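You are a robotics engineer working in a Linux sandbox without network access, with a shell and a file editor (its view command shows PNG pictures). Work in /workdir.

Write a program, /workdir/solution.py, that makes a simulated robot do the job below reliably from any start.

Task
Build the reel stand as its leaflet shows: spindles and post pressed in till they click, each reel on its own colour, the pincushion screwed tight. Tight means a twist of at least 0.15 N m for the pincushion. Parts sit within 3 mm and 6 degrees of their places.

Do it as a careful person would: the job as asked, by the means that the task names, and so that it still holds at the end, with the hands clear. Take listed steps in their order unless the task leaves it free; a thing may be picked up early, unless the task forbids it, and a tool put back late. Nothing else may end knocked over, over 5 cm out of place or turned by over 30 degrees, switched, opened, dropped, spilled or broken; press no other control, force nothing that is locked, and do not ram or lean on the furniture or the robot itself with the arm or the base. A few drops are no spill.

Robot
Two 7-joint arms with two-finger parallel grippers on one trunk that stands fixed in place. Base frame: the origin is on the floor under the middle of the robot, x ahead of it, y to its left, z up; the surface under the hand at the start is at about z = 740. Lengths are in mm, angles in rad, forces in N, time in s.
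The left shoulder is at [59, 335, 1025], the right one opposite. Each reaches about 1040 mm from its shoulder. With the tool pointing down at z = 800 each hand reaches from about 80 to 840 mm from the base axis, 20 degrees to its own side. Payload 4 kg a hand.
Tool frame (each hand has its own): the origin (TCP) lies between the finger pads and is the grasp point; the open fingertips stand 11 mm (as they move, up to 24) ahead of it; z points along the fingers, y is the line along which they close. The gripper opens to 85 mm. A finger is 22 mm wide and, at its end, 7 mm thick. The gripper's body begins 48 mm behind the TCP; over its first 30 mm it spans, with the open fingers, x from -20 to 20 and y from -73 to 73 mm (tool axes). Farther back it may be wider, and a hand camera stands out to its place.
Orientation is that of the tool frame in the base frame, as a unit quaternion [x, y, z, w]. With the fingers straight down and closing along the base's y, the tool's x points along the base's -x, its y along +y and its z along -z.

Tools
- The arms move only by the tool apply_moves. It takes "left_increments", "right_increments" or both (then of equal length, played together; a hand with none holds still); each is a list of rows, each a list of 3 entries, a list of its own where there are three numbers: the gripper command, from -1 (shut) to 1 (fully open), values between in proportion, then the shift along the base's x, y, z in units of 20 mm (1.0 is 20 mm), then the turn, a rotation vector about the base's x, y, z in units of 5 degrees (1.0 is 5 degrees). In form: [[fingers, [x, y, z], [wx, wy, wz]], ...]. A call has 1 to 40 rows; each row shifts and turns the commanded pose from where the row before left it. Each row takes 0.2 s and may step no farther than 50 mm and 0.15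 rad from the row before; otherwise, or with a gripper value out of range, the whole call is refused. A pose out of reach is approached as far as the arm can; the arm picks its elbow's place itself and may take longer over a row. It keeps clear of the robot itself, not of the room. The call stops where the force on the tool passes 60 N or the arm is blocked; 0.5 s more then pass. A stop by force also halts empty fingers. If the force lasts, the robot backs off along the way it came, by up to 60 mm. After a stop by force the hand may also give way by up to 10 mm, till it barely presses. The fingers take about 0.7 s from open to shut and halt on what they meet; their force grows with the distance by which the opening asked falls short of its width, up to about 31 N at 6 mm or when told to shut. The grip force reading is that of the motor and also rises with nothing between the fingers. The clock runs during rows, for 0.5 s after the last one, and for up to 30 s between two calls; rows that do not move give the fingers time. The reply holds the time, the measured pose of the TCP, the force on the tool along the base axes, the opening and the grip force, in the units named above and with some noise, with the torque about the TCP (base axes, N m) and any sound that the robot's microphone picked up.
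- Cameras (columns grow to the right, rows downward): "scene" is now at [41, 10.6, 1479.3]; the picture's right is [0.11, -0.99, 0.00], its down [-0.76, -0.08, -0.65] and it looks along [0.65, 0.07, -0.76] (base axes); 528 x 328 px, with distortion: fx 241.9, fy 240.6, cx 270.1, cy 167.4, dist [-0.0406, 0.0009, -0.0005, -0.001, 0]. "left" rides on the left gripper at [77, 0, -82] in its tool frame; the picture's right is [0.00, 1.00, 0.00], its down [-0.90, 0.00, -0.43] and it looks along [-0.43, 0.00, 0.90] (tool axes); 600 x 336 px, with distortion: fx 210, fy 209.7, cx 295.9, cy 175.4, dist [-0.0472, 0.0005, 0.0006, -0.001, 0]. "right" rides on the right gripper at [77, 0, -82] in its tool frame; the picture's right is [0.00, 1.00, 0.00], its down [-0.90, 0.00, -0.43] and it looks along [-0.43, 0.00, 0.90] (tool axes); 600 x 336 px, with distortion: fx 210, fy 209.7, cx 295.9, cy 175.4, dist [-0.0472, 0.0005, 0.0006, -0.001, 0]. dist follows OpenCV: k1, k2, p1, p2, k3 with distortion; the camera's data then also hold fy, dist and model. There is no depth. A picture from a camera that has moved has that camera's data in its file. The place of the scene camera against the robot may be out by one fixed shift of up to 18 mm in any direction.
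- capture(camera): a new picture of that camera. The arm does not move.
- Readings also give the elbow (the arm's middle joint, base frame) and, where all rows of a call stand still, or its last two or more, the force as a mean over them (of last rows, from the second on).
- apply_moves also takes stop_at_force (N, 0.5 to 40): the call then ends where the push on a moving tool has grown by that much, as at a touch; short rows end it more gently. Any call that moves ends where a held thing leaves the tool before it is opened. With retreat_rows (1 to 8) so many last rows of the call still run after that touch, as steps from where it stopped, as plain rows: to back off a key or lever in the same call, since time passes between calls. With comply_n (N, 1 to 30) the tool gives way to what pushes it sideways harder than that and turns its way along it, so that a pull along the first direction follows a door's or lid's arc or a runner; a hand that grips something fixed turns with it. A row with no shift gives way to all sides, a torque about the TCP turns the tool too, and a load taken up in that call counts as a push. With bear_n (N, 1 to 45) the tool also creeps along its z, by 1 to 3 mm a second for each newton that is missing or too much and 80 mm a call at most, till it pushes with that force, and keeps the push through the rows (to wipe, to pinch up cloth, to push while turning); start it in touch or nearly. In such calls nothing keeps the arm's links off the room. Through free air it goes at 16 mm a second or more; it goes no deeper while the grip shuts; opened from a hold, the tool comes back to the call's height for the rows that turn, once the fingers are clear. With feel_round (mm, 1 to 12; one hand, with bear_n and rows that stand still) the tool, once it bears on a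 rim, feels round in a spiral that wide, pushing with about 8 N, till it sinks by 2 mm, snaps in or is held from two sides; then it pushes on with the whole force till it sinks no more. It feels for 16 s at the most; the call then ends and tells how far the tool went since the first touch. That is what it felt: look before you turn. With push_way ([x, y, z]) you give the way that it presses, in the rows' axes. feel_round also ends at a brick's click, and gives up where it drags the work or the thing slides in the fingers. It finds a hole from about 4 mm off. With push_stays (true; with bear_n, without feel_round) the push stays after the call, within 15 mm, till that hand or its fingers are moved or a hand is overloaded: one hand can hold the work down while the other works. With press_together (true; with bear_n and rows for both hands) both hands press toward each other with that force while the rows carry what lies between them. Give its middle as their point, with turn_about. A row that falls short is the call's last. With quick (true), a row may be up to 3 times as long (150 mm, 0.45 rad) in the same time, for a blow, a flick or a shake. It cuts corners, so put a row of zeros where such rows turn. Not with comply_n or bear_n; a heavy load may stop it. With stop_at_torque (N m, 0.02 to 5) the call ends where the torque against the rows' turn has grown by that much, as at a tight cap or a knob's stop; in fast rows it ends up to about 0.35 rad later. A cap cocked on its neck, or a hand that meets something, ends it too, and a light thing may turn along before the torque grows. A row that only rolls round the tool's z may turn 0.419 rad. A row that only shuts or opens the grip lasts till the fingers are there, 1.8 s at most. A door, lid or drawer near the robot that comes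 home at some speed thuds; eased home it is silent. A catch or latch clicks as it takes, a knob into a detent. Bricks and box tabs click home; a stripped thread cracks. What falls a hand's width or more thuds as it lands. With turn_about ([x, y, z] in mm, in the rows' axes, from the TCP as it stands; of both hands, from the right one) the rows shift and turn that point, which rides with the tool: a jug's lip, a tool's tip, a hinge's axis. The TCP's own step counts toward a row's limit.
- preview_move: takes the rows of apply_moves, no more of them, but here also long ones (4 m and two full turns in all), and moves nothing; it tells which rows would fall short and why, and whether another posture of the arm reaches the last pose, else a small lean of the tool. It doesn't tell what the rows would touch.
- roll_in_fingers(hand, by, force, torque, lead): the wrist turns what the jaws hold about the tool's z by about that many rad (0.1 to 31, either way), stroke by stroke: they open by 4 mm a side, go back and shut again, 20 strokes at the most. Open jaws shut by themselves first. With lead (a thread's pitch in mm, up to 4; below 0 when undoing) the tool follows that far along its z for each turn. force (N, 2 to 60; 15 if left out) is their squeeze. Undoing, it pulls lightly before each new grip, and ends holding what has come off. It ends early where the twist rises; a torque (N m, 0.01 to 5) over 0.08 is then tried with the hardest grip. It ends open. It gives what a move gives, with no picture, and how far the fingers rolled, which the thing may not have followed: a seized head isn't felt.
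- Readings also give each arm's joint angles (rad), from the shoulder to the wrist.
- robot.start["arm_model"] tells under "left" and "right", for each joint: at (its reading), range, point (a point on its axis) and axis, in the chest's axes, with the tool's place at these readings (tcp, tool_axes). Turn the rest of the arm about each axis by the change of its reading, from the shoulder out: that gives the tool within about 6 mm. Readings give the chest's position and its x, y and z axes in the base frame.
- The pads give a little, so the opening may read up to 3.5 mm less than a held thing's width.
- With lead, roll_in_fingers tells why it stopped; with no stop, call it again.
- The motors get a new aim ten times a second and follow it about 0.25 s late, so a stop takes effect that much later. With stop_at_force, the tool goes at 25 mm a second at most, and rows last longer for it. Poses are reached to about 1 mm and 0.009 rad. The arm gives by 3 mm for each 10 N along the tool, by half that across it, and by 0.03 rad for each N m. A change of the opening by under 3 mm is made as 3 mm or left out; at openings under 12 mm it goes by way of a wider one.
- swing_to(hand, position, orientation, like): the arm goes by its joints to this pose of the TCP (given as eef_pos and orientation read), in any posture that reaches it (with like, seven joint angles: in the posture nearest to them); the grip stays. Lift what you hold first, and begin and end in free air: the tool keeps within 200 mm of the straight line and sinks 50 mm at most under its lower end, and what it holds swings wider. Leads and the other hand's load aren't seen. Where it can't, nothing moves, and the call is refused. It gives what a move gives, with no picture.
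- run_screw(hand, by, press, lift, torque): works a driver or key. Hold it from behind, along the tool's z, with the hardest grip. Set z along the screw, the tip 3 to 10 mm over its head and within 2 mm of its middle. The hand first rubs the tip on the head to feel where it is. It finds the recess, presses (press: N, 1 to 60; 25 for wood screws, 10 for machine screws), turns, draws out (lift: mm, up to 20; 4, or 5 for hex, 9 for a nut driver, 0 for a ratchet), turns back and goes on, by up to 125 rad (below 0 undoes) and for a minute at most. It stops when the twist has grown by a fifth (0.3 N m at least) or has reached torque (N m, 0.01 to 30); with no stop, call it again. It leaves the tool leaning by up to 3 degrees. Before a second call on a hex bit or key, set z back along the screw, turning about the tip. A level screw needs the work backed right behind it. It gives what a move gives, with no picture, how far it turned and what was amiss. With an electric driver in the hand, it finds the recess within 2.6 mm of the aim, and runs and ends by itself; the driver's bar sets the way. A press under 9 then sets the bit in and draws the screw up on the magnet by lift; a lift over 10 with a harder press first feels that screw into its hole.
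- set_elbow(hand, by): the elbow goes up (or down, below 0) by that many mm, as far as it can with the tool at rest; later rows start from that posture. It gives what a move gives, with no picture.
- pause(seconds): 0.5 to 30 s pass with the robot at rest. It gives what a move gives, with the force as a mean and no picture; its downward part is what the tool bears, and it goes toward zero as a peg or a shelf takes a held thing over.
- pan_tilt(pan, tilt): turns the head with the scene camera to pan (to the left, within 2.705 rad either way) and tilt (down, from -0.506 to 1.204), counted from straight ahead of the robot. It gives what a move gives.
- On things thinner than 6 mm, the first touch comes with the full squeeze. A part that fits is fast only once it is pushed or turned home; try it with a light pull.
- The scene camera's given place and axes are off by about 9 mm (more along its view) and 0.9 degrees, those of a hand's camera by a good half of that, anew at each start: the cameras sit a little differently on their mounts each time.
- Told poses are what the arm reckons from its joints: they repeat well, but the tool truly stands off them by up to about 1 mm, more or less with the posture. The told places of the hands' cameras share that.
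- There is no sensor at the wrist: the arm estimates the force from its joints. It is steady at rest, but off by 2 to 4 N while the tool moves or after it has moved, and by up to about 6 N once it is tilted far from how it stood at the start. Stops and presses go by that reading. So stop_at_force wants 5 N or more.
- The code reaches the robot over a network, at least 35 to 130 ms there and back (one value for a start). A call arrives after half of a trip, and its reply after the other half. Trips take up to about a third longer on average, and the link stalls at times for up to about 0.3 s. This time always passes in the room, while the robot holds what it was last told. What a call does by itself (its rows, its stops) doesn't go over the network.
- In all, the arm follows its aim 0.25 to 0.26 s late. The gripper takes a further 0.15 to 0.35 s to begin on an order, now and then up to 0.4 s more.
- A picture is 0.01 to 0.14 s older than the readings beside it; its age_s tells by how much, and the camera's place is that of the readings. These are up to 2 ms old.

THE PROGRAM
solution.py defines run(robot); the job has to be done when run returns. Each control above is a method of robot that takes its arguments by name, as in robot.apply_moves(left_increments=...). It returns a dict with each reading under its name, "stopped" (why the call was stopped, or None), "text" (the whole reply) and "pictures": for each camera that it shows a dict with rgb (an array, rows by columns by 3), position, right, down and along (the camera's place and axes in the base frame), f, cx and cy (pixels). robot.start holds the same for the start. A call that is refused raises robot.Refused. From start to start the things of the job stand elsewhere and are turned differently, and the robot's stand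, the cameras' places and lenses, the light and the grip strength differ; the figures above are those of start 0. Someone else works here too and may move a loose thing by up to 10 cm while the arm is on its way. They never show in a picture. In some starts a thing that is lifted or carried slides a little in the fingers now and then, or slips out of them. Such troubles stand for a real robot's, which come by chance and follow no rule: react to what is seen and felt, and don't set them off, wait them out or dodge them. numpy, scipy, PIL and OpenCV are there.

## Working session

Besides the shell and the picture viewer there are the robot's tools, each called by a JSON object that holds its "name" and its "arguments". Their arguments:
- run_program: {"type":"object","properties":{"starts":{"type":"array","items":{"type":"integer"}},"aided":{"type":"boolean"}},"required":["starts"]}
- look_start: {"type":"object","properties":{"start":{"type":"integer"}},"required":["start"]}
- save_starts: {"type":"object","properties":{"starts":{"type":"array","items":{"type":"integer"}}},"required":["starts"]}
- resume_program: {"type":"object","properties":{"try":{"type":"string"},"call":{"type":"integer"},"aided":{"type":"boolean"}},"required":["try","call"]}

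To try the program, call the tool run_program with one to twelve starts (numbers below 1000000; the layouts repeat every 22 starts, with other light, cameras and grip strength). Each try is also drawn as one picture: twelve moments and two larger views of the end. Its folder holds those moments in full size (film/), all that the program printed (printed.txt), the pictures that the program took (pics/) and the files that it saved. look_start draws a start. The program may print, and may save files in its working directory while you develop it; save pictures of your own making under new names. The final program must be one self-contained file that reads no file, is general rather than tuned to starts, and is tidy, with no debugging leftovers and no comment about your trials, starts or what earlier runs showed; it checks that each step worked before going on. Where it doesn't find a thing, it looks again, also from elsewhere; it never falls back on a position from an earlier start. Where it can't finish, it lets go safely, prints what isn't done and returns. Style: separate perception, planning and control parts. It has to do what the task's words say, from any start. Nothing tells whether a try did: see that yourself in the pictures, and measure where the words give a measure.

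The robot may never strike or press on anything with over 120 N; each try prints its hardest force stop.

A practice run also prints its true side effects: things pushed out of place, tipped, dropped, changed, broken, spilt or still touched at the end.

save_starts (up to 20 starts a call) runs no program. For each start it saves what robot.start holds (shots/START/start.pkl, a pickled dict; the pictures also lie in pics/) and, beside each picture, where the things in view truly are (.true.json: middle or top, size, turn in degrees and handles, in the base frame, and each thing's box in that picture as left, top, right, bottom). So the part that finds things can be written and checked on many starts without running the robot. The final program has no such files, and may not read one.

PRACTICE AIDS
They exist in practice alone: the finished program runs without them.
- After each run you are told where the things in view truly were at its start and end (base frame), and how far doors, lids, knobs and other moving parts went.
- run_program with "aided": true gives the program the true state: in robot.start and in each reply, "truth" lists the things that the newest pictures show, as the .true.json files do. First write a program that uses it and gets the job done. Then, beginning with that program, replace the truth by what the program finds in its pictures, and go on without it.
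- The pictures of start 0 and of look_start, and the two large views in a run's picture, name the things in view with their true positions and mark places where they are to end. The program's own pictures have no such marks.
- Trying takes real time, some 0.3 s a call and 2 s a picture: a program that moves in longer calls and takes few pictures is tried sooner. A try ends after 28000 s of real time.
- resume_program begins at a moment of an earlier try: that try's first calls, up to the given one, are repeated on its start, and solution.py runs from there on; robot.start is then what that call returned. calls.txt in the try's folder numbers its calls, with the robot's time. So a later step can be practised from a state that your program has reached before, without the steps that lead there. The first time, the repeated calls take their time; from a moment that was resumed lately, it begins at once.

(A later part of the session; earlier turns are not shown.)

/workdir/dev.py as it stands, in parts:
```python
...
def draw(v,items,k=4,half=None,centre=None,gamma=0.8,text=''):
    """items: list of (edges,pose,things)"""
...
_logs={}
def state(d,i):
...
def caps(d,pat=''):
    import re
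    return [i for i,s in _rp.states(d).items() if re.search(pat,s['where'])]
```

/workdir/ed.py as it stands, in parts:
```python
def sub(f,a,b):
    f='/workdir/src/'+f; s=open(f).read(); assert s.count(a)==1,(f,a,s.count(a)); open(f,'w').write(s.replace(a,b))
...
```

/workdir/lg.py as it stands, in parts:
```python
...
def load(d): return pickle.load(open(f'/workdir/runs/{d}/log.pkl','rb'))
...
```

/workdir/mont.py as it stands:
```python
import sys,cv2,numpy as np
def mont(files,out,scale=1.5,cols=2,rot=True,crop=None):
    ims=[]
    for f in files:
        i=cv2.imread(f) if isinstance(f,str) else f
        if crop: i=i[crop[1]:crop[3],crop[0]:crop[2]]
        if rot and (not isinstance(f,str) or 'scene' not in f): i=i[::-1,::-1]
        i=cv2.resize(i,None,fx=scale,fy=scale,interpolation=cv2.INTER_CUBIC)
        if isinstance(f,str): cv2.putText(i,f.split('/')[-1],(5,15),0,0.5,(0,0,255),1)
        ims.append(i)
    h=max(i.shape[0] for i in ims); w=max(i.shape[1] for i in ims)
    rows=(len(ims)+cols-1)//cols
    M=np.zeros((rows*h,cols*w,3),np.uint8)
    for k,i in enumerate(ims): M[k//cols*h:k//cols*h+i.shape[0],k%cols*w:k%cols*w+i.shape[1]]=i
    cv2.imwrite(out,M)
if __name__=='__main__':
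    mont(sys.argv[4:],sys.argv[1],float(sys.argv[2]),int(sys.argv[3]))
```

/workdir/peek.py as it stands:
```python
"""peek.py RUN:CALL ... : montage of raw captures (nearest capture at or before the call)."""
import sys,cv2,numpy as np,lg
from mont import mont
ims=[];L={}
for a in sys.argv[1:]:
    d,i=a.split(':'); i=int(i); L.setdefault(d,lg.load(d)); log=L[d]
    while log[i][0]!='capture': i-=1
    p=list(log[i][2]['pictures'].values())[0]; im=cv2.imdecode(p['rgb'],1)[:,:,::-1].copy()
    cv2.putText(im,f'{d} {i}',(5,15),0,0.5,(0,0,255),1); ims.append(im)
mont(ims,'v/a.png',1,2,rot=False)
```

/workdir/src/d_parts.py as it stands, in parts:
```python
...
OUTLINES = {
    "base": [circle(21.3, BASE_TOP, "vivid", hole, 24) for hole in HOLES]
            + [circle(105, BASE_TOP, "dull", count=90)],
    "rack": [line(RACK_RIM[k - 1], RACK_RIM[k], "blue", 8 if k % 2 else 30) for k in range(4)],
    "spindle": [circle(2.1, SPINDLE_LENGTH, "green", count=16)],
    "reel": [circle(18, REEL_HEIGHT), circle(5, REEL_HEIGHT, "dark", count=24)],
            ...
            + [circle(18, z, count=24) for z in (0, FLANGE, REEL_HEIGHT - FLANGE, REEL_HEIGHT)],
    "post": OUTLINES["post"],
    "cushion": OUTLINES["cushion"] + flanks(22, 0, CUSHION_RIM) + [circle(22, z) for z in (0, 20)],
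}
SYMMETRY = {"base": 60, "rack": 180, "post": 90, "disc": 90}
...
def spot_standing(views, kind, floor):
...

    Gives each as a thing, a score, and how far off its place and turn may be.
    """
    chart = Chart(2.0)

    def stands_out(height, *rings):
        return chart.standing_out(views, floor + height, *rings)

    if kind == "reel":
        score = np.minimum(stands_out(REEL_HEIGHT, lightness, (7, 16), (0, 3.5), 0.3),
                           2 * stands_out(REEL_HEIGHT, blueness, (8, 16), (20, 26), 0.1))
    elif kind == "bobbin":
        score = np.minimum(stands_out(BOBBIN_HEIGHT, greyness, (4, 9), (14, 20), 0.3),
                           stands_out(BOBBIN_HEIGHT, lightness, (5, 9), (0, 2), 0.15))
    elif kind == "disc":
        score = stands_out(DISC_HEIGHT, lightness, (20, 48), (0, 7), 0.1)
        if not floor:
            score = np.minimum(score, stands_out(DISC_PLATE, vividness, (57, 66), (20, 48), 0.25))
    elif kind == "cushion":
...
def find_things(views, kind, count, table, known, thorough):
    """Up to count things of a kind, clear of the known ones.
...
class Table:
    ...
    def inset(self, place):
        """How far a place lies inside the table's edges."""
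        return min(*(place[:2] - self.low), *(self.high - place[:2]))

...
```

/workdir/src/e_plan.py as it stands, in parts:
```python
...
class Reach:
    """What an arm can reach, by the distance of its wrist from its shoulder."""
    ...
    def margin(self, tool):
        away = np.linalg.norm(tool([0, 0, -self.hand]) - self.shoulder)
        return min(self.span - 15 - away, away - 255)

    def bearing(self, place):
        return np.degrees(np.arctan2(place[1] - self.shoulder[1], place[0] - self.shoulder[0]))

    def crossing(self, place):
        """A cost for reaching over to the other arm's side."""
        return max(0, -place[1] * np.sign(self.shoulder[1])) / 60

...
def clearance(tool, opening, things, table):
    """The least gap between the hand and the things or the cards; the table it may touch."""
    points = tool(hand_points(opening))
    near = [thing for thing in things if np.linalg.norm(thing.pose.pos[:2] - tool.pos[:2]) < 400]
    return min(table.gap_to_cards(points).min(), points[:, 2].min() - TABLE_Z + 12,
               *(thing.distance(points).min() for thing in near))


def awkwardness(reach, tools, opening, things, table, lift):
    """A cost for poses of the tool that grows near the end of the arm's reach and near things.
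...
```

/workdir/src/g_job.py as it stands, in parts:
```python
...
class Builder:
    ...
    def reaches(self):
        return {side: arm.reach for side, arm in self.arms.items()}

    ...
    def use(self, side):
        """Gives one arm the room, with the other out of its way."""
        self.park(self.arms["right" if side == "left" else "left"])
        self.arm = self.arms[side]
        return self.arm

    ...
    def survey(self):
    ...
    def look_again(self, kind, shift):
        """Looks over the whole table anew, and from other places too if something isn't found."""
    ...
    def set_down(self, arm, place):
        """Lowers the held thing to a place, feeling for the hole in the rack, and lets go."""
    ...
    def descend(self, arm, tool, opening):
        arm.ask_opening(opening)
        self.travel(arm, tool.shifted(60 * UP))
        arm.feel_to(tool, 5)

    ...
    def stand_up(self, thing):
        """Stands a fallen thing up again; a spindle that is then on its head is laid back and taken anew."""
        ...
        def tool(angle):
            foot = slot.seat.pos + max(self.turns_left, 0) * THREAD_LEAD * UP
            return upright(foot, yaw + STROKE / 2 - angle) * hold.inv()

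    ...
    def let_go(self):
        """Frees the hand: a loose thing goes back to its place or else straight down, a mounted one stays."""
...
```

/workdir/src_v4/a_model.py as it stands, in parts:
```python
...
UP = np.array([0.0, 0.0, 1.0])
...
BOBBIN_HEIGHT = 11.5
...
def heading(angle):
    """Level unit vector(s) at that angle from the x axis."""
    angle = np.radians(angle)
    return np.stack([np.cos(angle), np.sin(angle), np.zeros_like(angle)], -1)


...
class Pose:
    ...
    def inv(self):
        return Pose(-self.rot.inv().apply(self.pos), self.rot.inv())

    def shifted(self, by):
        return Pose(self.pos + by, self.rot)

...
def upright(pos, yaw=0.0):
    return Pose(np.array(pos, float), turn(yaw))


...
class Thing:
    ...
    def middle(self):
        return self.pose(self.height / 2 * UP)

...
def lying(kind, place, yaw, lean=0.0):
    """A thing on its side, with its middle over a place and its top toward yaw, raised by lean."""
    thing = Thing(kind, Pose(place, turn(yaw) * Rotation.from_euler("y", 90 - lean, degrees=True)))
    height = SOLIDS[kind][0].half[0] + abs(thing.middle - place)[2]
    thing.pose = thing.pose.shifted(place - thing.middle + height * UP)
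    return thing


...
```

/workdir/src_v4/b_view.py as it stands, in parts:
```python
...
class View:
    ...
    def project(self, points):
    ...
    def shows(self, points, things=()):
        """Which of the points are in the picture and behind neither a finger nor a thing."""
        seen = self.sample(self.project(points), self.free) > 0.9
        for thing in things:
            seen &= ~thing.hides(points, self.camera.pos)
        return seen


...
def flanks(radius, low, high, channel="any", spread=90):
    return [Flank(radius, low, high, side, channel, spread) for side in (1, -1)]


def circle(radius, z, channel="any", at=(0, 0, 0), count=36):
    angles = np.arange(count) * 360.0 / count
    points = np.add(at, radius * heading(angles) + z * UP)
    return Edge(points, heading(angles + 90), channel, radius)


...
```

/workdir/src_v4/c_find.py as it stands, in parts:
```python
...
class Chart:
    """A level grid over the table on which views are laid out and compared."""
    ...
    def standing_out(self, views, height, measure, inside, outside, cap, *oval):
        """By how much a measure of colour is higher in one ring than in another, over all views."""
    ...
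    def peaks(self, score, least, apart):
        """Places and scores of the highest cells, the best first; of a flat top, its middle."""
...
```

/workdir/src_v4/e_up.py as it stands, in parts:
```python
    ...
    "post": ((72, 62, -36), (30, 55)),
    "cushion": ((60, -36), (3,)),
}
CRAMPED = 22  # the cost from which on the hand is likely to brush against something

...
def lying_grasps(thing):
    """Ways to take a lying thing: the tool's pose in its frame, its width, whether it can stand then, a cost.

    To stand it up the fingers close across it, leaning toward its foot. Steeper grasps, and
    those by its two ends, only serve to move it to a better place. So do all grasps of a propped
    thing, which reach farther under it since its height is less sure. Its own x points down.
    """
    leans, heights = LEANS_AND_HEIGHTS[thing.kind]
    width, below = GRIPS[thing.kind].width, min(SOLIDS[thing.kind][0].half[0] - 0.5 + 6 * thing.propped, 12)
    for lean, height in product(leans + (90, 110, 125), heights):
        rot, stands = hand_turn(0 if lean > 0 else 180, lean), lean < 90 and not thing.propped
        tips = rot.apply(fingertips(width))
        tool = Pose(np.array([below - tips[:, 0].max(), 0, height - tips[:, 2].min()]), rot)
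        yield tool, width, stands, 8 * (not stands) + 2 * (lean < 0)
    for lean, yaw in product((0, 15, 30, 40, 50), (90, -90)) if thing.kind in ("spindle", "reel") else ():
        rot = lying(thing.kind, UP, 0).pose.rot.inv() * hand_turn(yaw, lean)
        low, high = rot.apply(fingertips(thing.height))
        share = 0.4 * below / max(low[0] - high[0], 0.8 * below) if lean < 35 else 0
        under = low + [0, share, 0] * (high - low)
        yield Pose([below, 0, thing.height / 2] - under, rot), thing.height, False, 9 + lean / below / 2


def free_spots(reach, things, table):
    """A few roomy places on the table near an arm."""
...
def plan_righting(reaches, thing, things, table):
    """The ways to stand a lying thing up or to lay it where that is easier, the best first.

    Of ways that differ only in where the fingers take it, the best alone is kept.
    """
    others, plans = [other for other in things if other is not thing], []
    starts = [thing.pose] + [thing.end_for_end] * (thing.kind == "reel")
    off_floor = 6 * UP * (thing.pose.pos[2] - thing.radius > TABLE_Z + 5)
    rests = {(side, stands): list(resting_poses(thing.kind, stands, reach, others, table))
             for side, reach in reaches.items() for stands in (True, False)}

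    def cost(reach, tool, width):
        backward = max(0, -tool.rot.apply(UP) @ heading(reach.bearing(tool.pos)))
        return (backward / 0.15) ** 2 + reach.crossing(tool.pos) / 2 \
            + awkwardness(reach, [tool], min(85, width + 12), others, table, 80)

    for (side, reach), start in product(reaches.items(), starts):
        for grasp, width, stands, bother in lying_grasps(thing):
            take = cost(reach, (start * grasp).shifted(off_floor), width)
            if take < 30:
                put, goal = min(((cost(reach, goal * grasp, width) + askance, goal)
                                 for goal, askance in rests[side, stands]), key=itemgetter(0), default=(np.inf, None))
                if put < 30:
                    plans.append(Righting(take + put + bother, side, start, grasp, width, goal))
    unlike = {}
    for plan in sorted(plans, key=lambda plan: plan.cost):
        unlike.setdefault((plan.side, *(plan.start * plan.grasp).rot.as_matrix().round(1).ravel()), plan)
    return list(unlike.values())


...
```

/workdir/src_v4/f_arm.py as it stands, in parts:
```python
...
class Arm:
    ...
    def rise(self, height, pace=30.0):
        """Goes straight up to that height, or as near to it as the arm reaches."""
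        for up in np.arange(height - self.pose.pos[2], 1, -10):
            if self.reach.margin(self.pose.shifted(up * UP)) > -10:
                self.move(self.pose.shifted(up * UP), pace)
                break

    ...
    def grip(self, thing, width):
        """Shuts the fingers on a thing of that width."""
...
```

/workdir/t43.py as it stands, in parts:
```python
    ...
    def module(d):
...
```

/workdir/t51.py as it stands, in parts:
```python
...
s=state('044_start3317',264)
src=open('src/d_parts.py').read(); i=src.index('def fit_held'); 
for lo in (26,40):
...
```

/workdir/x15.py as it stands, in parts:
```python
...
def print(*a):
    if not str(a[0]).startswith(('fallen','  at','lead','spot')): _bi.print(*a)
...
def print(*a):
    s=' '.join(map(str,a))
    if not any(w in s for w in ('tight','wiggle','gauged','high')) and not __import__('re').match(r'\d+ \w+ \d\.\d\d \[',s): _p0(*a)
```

View /workdir/v/a.png

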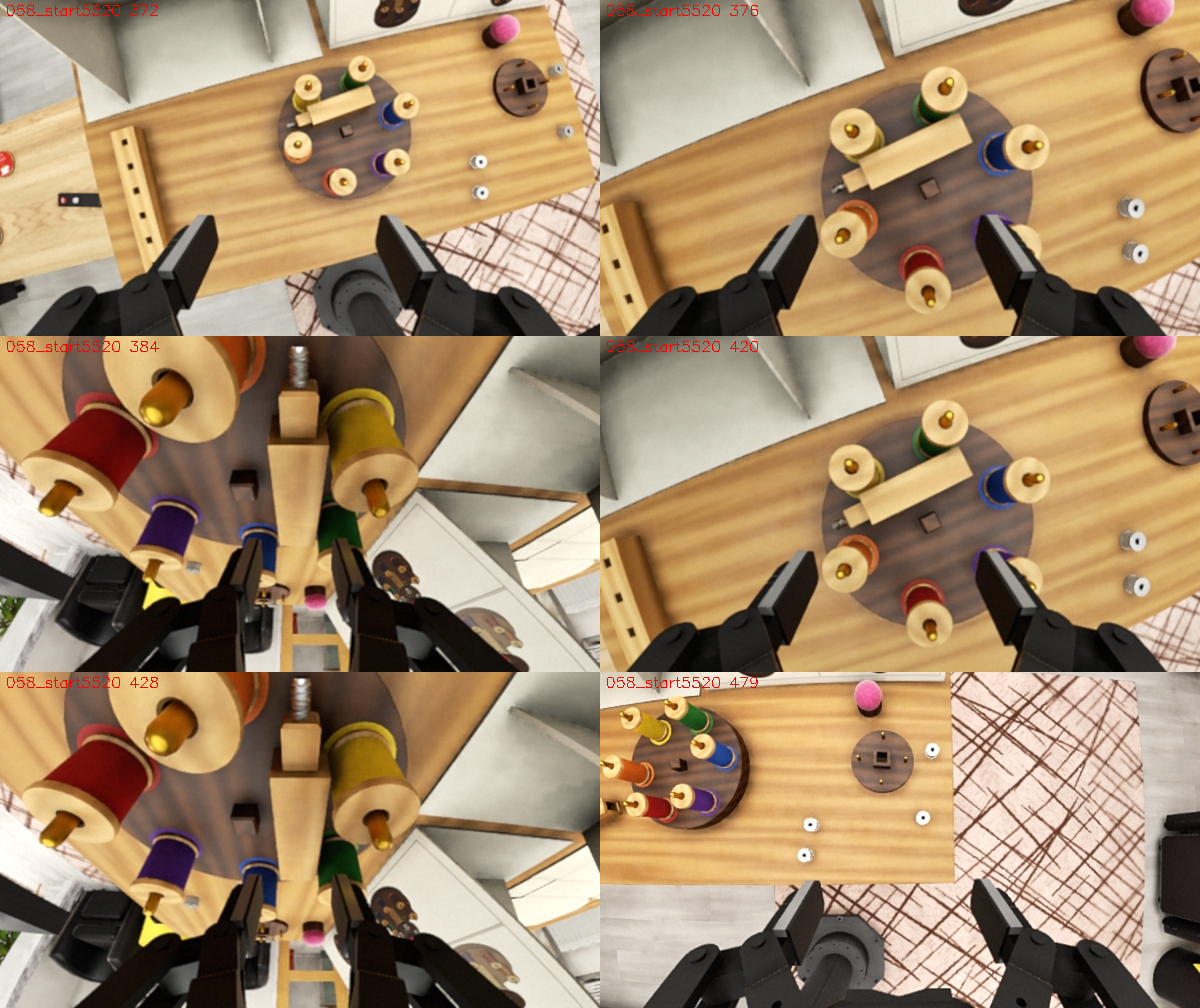

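```bash
cd /workdir; python lg.py 058_start5520 498 512 | cut -c1-175; python - <<'E'
import lg
L=lg.load('058_start5520')
for i in (466,):
    print(L[i][1]); print(L[i][2]['text'][:600])
for i in range(500,510):
    if L[i][2].get('stopped'): print(i,L[i][2]['stopped'])
E
python peek.py 058_start5520:498 058_start5520:515  058_start5520:518 058_start5520:540
```

```text
498 capture left _build>stand_up>right>seize>confirm>look
499 t838 l 1  p643.9,262.4,813.6 y108 F2.9,1.0,-1.4 w40.0   _build>stand_up>right>seize>move>_dropping
500 t841 l 10 [6.0] p644.0,262.1,768.1 y109 F3.0,1.7,-1.0 w40.0   _build>stand_up>right>seize>feel_to>_dropping
501 t842 l 1  p644.1,262.0,768.5 y109 F2.6,1.7,0.7 w28.1   _build>stand_up>right>seize>grip>set_opening>_dropping
502 t844 l 3  p644.0,262.2,795.3 y108 F0.1,-0.6,-0.9 w28.1   _build>stand_up>right>rise>move>_dropping
503 t844 l 1  p644.0,262.4,818.7 y109 F0.3,0.4,-3.4 w28.1   _build>stand_up>right>set_down>travel>travel>rise>move>_dropping
504 t846 l 6  p510.3,244.1,990.5 y108 F3.1,-0.8,-1.0 w28.1   _build>stand_up>right>set_down>travel>travel>move>_dropping
505 t854 l swing_to  p755.7,271.7,1102.3 y-9 F1.3,-0.9,0.0 w0.0 STOP thud _build>stand_up>right>set_down>travel>swing
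506 t856 l 8  p614.3,316.8,850.6 y-23 F2.6,-0.2,-0.6 w0.0   _build>stand_up>right>set_down>travel>move>_dropping
507 t858 l 1  p614.3,316.9,850.5 y-23 F0.8,-1.3,-0.3 w40.0   _build>let_go>release>set_opening>_dropping
508 t859 l 3  p614.1,316.6,938.9 y-23 F-1.5,-0.7,-0.6 w40.0   _build>look_again>sweep_views>rise>move>_dropping
509 t861 l 8  p753.9,222.4,1188.0 y-23 F2.0,-2.0,-1.7 w85.3   _build>look_again>sweep_views>look_from>travel>travel>move>_dropping
510 t862 l 1  p753.2,221.4,1187.0 y-22 F0.7,-1.7,-0.3 w85.3   _build>look_again>sweep_views>look_from>travel>travel>move>_dropping
511 t867 l swing_to  p612.8,334.5,1004.6 y0 F1.4,1.4,0.4 w85.3   _build>look_again>sweep_views>look_from>travel>swing
{'left_increments': [[-1.0, [0.6473855400013194, -1.7802236870774983, 0.0013342714411943948], [-0.005268534543481517, -0.007540576414783358, 0.8356285238742795]], [-1.0, [0.6473855400013194, -1.7802236870774983, 0.0013342714411943948], [-0.005268534543481517, -0.007540576414783358, 0.8356285238742795]], [-1.0, [0.6473855400013194, -1.7802236870774983, 0.0013342714411943948], [-0.005268534543481517, -0.007540576414783358, 0.8356285238742795]], [-1.0, [0.6473855400013194, -1.7802236870774983, 0.0013342714411943948], [-0.005268534543481517, -0.007540576414783358, 0.8356285238742795]], [-1.0, [0.6473855400013194, -1.7802236870774983, 0.0013342714411943948], [-0.005268534543481517, -0.007540576414783358, 0.8356285238742795]], [-1.0, [0.6473855400013194, -1.7802236870774983, 0.0013342714411943948], [-0.005268534543481517, -0.007540576414783358, 0.8356285238742795]], [-1.0, [0.6473855400013194, -1.7802236870774983, 0.0013342714411943948], [-0.005268534543481517, -0.007540576414783358, 0.8356285238742795]]]}
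t: 775.3
left_eef_pos: [690.7, 131.3, 928.6]
left_orientation: [0.984, -0.02, 0.175, 0.004]
left_ft_force: [-0.3, 0.3, -0.7]
left_torque: [-0.04, -0.31, -0.16]
left_gripper_width: 0.0
left_grasp_force: 20.5
left_joint angles: [0.349, 0.702, -0.005, 1.285, 0.148, 0.827, -0.396]
left_elbow: [317.0, 242.0, 1346.1]
right_eef_pos: [539.9, -440.6, 989.6]
right_orientation: [0.991, 0.002, 0.13, 0.001]
right_ft_force: [-0.6, -0.1, 3.1]
right_torque: [0.0, 0.01, 0.0]
right_gripper_width: 85.3
right_grasp_force: 0.1
right_joint angles: [-0.422, 0.328, -0.199, 1.695, 0.002, 0.871, 0.244]
right_elbow: [18
505 stopped (left hand): the held thing left the tool; the commanded pose is now the measured one
```

View /workdir/v/a.png

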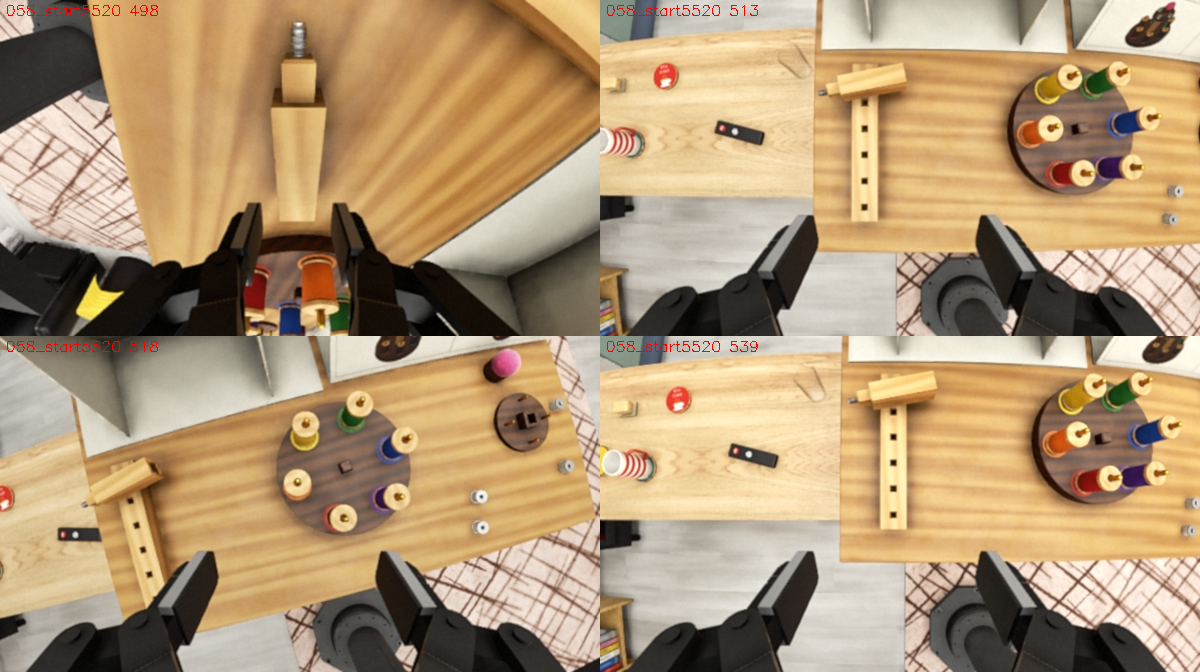

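```bash
cd /workdir; cat runs/058_start5515/printed.txt runs/058_start5517/printed.txt | cut -c1-120; python lg.py 058_start5515 300 580 'thud|sweep_views>look_from>look' | cut -c1-110 | head -12;  python lg.py 058_start5517 250 480 'thud|sweep_views>look_from>look' | cut -c1-110 | head -12
```

```text
231 doubt reel [-0.6  1.3  0. ] 0.2
Looking again: STAGED bobbin 327
Looking again: STAGED bobbin 391
Looking again: no bobbin stands in sight
Looking again: no bobbin stands in sight
Looking again: no bobbin stands in sight
Looking again: no bobbin stands in sight
Looking again: no bobbin stands in sight
Stopped: the bobbin couldn't be fitted. Not done: 1 x bobbin, 1 x cushion
219 doubt reel [-2.9  0.6  0. ] 0.37
Looking again: the fingers met something beside the reel
Looking again: STAGED disc 335
Looking again: no disc stands in sight
Looking again: no disc stands in sight
Looking again: no disc stands in sight
Looking again: no disc stands in sight
Stopped: the disc couldn't be fitted. Not done: 1 x disc, 4 x bobbin, 1 x cushion
325 t492 r 10  p687.3,-17.2,940.7 y-5 F1.7,1.4,0.8 w26.4  thud _build>put>insert>start_on_seat>aim>travel>move
330 capture right _build>look_again>sweep_views>look_from>look
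332 capture right _build>look_again>sweep_views>look_from>look
335 capture right _build>look_again>sweep_views>look_from>look
340 capture left _build>look_again>sweep_views>look_from>look
342 capture left _build>look_again>sweep_views>look_from>look
344 capture left _build>look_again>sweep_views>look_from>look
347 capture left _build>look_again>sweep_views>look_from>look
349 capture left _build>look_again>sweep_views>look_from>look
352 capture left _build>look_again>sweep_views>look_from>look
356 capture right _build>look_again>sweep_views>look_from>look
358 capture right _build>look_again>sweep_views>look_from>look
256 capture left _build>look_again>sweep_views>look_from>look
259 capture left _build>look_again>sweep_views>look_from>look
261 capture left _build>look_again>sweep_views>look_from>look
265 capture right _build>look_again>sweep_views>look_from>look
268 capture right _build>look_again>sweep_views>look_from>look
271 capture right _build>look_again>sweep_views>look_from>look
273 capture right _build>look_again>sweep_views>look_from>look
275 capture right _build>look_again>sweep_views>look_from>look
277 capture right _build>look_again>sweep_views>look_from>look
281 capture left _build>look_again>sweep_views>look_from>look
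284 capture left _build>look_again>sweep_views>look_from>look
286 capture left _build>look_again>sweep_views>look_from>look
```

```bash
cd /workdir; python peek.py 058_start5515:560 058_start5515:545 058_start5515:552 058_start5517:345 058_start5517:355 058_start5517:360
```

```text
(no output)
```

View /workdir/v/a.png

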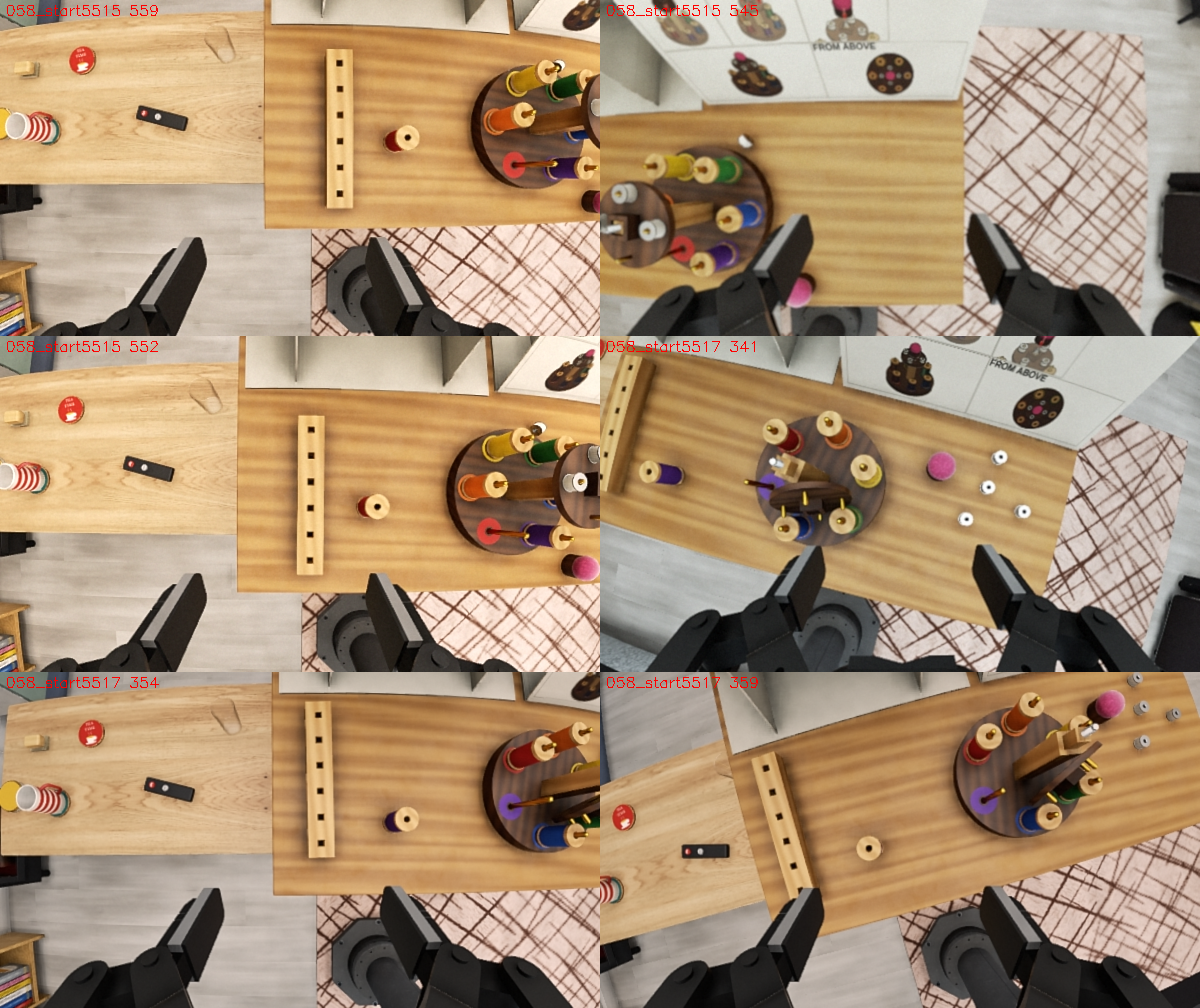

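```bash
cd /workdir; cat > t70.py <<'E'
from dev import *
d='058_start5515'
cs=[c for c in caps(d,'sweep') if c>391]
S=[state(d,c) for c in cs]
print(S[0].base.pose.pos)
chart=Chart(2.0)
sc=chart.standing_out([s.v for s in S[:12]],10.5,greyness,(0,6),(14,20),0.3)
pk=[(p,s) for p,s in chart.peaks(sc,0.3,20) if S[0].table.inset(p)>0]; print(pk[:8])
ims=[]
p=[p for p,s in pk if p[0]>800 and p[0]<850][0]+10.5*UP
for s in sorted(S,key=lambda s:np.linalg.norm(s.v.camera.pos-p)):
    if s.v.shows(p[None],s.things)[0] and len(ims)<8: ims.append(draw(s.v,[],k=9,half=19,centre=s.v.project(p),text=str(s.i)))
for c in caps(d,'seize>confirm'):
    s=state(d,c)
    if 340<c<392:
        b=min([t for t in s.loose if t.kind=='bobbin'],key=lambda t:np.linalg.norm(t.top-s.v.tool.pos))
        if len(ims)<12: ims.append(draw(s.v,[],k=5,half=34,centre=s.v.project(b.top),text=str(s.i)))
mont(ims,'v/a.png',1,4,rot=False)
E
python t70.py
```

```text
[683.6 -12.7 738.6]
[(array([ 711.8, -228.1,  740. ]), 0.9914788979020155), (array([858., 416., 740.]), 0.7533794409713825), (array([799., -80., 740.]), 0.7526265284736603), (array([857.2,  18.4, 740. ]), 0.7270750912694146), (array([ 668.9, -100.2,  740. ]), 0.6762371278789381), (array([856.8, 358.7, 740. ]), 0.5329955949931472), (array([ 692. , -101.7,  740. ]), 0.5317467768478351), (array([856.9, 321.9, 740. ]), 0.5230496810789766)]Traceback (most recent call last):
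  File "/workdir/t70.py", line 10, in <module>
    p=[p for p,s in pk if p[0]>800 and p[0]<850][0]+10.5*UP
      ~~~~~~~~~~~~~~~~~~~~~~~~~~~~~~~~~~~~~~~~~~^^^
IndexError: list index out of range
```

View /workdir/v/a.png

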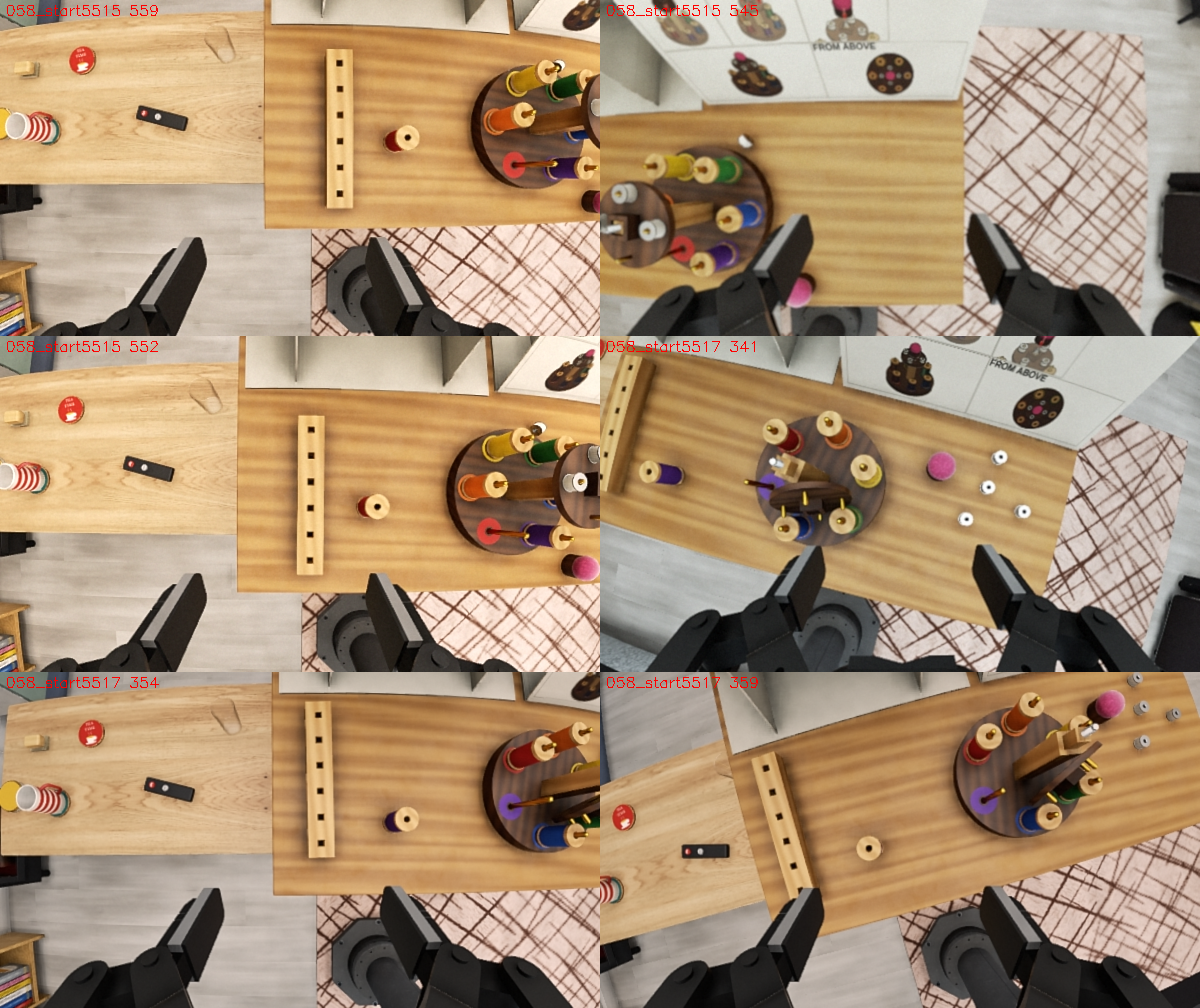

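```bash
cd /workdir; sed -i 's/p\[0\]>800 and p\[0\]<850/p[0]>790 and p[0]<850/' t70.py; python t70.py >/dev/null
```

```text
(no output)
```

View /workdir/v/a.png

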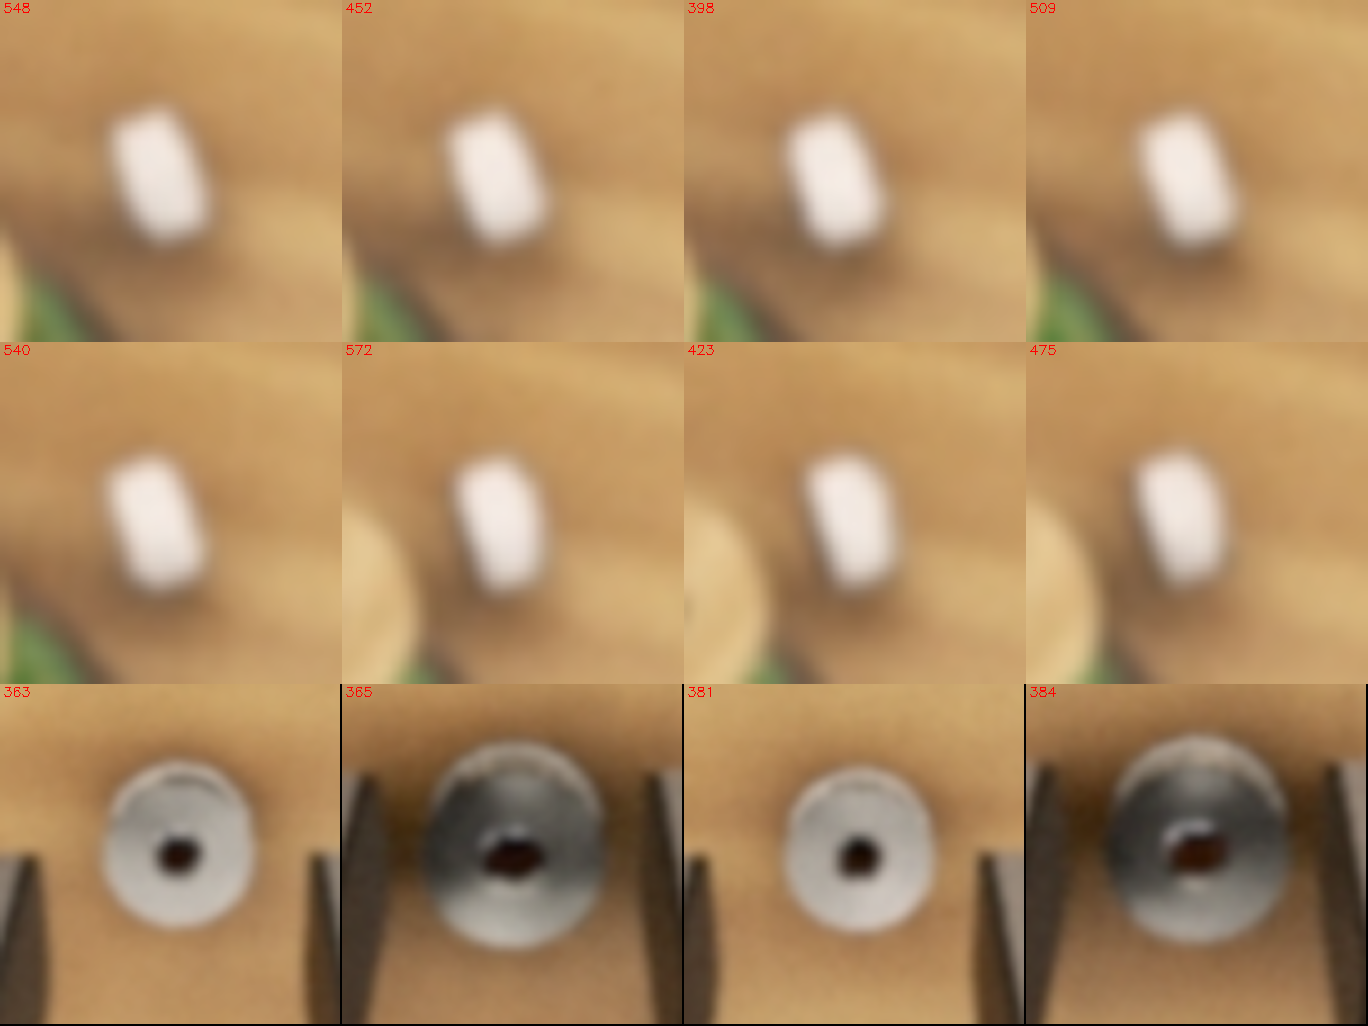

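```bash
cd /workdir; cp -r src src_v5; python - <<'E'
from ed import *
sub('d_parts.py','''    "post": OUTLINES["post"],
''','''    "post": OUTLINES["post"],
    "bobbin": flanks(10, 0, BOBBIN_HEIGHT, "blue") + [circle(10.3, z, count=24) for z in (0, BOBBIN_HEIGHT)],
''')
sub('d_parts.py','''    if kind == "reel":
        score = stands_out(dyedness, (0, 14), (23, 29), 0.12)
        return''','''    if kind in ("reel", "bobbin"):
        score = stands_out(dyedness, (0, 14), (23, 29), 0.12) if kind == "reel" \\
            else stands_out(greyness, (0, 6), (14, 20), 0.3)
        return''')
sub('e_up.py','''    "cushion": ((60, -36), (3,)),
}
''','''    "bobbin": ((66, 60, -36), (2,)),
    "cushion": ((60, -36), (3,)),
}
''')
sub('e_up.py','''(90, -90)) if thing.kind in ("spindle", "reel") else ():''','''(90, -90)) if thing.kind in ("spindle", "reel", "bobbin") else ():''')
sub('e_up.py','''[thing.end_for_end] * (thing.kind == "reel")''','''[thing.end_for_end] * (thing.kind in ("reel", "bobbin"))''')
E
cat > t71.py <<'E'
from dev import *
import dev
d='058_start5515'
cs=[c for c in caps(d,'sweep') if c>391]
for k in range(0,len(cs)-5,12):
    S=[state(d,c) for c in cs[k:k+6]]; s=S[0]
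    known=[t for t in s.things if not (t.kind=='bobbin' and t in s.loose)]
    dev.DBG=[]; t0=time.time()
    f=find_things([x.v for x in S],'bobbin',1,s.table,known,True)
    print([(t.middle.round().tolist(),round(t.pose.tilt)) for t in f],round(time.time()-t0),[(t.middle.round().tolist(),round(t.pose.tilt),round(a,2),round(m,2)) for t,a,m in sorted(dev.DBG,key=lambda e:-e[1]*e[2])[:4]])
b=f[0]
R={side:Reach(np.array([59,sg*335,1025.]),*r) for side,sg,r in (('left',1,(0,0)),('right',-1,(0,0)))}
m=_rp.module(d) if False else None
L=dev._logs[d][0]
class Rb: start=L[0][2]
R={side:Arm(Rb,side).reach for side in ('left','right')}
for p in plan_righting(R,b,known+[b],s.table)[:6]: print(p.side,round(p.cost,1),p.width,round((p.start*p.grasp).tilt-180),p.goal.pos.round(),round(p.goal.tilt))
E
python t71.py
cat > x16.py <<'E'

# ---- practice: lay a bobbin on its side, then recover it ----
import builtins as _bi
def print(*a):
    if not str(a[0]).startswith(('fallen','  at','lead','spot')): _bi.print(*a)
def _build(self):
    self.survey()
    rng=np.random.default_rng(int(abs(self.robot.start['left_eef_pos'][0])*10))
    for n in range(2):
        best=None
        for b in [t for t in self.loose if t.kind=='bobbin' and not t.lies]:
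            others=[t for t in self.things if t is not b]
            grasp=next(lying_grasps(lying('bobbin',UP,0)))[0]
            for side,reach in self.reaches.items():
                for off in (-60,-30,0,30,60):
                    st=upright(b.pose.pos,reach.bearing(b.pose.pos)+off)
                    c=awkwardness(reach,[st*grasp],33,others,self.table,80)+reach.crossing(b.pose.pos)+rng.random()
                    if best is None or c<best[0]: best=(c,b,side,st,grasp,others)
        c,b,side,st,grasp,others=best
        arm=self.use(side); self.descend(arm,st*grasp,33); b.pose=st; arm.grip(b,21); arm.held.pose=grasp.inv(); arm.rise(arm.pose.pos[2]+26,pace=9)
        opts=[]
        for spot in free_spots(arm.reach,others,self.table):
            for yaw in range(0,360,20):
                g=lying('bobbin',spot,yaw).pose
                back=max(0,-(g*grasp).rot.apply(UP)@heading(arm.reach.bearing(spot)))
                if awkwardness(arm.reach,[g*grasp],33,others,self.table,80)<2 and back<0.2: opts.append(g)
        g=opts[rng.integers(len(opts))]; self.loose.remove(b)
        self.set_down(arm,g); print('LAID',len(self.robot.log),replace(b,pose=g).middle.round())
        for shift in (0,-60,60):
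            try:
                self.let_go(); self.look_again('bobbin',shift)
                ly=[t for t in self.loose if t.lies]
                print('  found',sum(t.kind=='bobbin' for t in self.loose),[(t.kind,t.middle.round()) for t in ly])
                if not ly: break
                for t in ly: self.stand_up(t)
            except Trouble as e: print('Trouble',e,len(self.robot.log))
Builder.build=_build
E
./build.sh x16.py
```

```text
[([712.0, -228.0, 746.0], 0)] 1 [([712.0, -228.0, 746.0], 0, 0.92, 0.82)]
[([797.0, -79.0, 750.0], 90)] 9 [([797.0, -79.0, 750.0], 90, 0.74, 0.7), ([861.0, 416.0, 750.0], 90, 0.76, 0.41), ([685.0, -107.0, 771.0], 90, 0.66, 0.44), ([860.0, 17.0, 750.0], 90, 0.73, 0.34)]
[([795.0, -80.0, 750.0], 90)] 8 [([795.0, -80.0, 750.0], 90, 0.82, 0.68), ([859.0, 15.0, 750.0], 90, 0.78, 0.4), ([860.0, 414.0, 750.0], 90, 0.74, 0.35), ([691.0, -102.0, 771.0], 90, 0.55, 0.43)]
[([800.0, -77.0, 750.0], 90)] 9 [([800.0, -77.0, 750.0], 90, 0.82, 0.64), ([860.0, 420.0, 750.0], 90, 0.76, 0.41), ([861.0, 16.0, 750.0], 90, 0.72, 0.39), ([778.0, 8.0, 772.0], 90, 0.45, 0.53)]
[([797.0, -80.0, 750.0], 90)] 6 [([797.0, -80.0, 750.0], 90, 0.73, 0.83), ([862.0, 417.0, 750.0], 90, 0.73, 0.4), ([862.0, 16.0, 750.0], 90, 0.71, 0.32), ([653.0, 220.0, 750.0], 90, 0.51, 0.39)]
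2276 solution.py
```

```bash
cd /workdir; cat >> t71.py <<'E'
print(b.pose.rot.apply(UP),s.table)
for side,reach in R.items():
  for st in (b.pose,b.end_for_end):
    for g,w,stands,bo in lying_grasps(b):
        tool=st*g
        back=max(0,-tool.rot.apply(UP)@heading(reach.bearing(tool.pos)))
        m=min(reach.margin(tool),reach.margin(tool.shifted(80*UP)))
        if m>-20: print(side,w,round(tool.tilt-180),'margin',round(m),'gap',round(clearance(tool,w+12,known,s.table),1),'back',round(back,2))
E
sed -i 's/^for k in range(0,len(cs)-5,12):/for k in [48]:/' t71.py; python t71.py
```

```text
[([797.0, -80.0, 750.0], 90)] 6 [([797.0, -80.0, 750.0], 90, 0.73, 0.83), ([862.0, 417.0, 750.0], 90, 0.73, 0.4), ([862.0, 16.0, 750.0], 90, 0.71, 0.32), ([653.0, 220.0, 750.0], 90, 0.51, 0.39)]
[ 0.6 -0.8  0. ] Table(low=array([ 518., -433.]), high=array([863., 437.]), back=np.float64(857.0))
left 21 -35 margin 37 gap -13.8 back 0
left 21 -24 margin -6 gap -15.0 back 0
left 21 -30 margin 23 gap -13.9 back 0
left 21 -54 margin 111 gap -15.2 back 0
right 11.5 -15 margin 10 gap -12.9 back 0
right 11.5 -30 margin 85 gap -13.3 back 0
right 11.5 -40 margin 126 gap -13.2 back 0
right 11.5 -50 margin 164 gap -12.7 back 0
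right 21 -54 margin -20 gap -15.2 back 0
right 11.5 -15 margin 10 gap -12.9 back 0
right 11.5 -30 margin 85 gap -13.3 back 0
right 11.5 -40 margin 126 gap -13.2 back 0
right 11.5 -50 margin 164 gap -12.7 back 0
```

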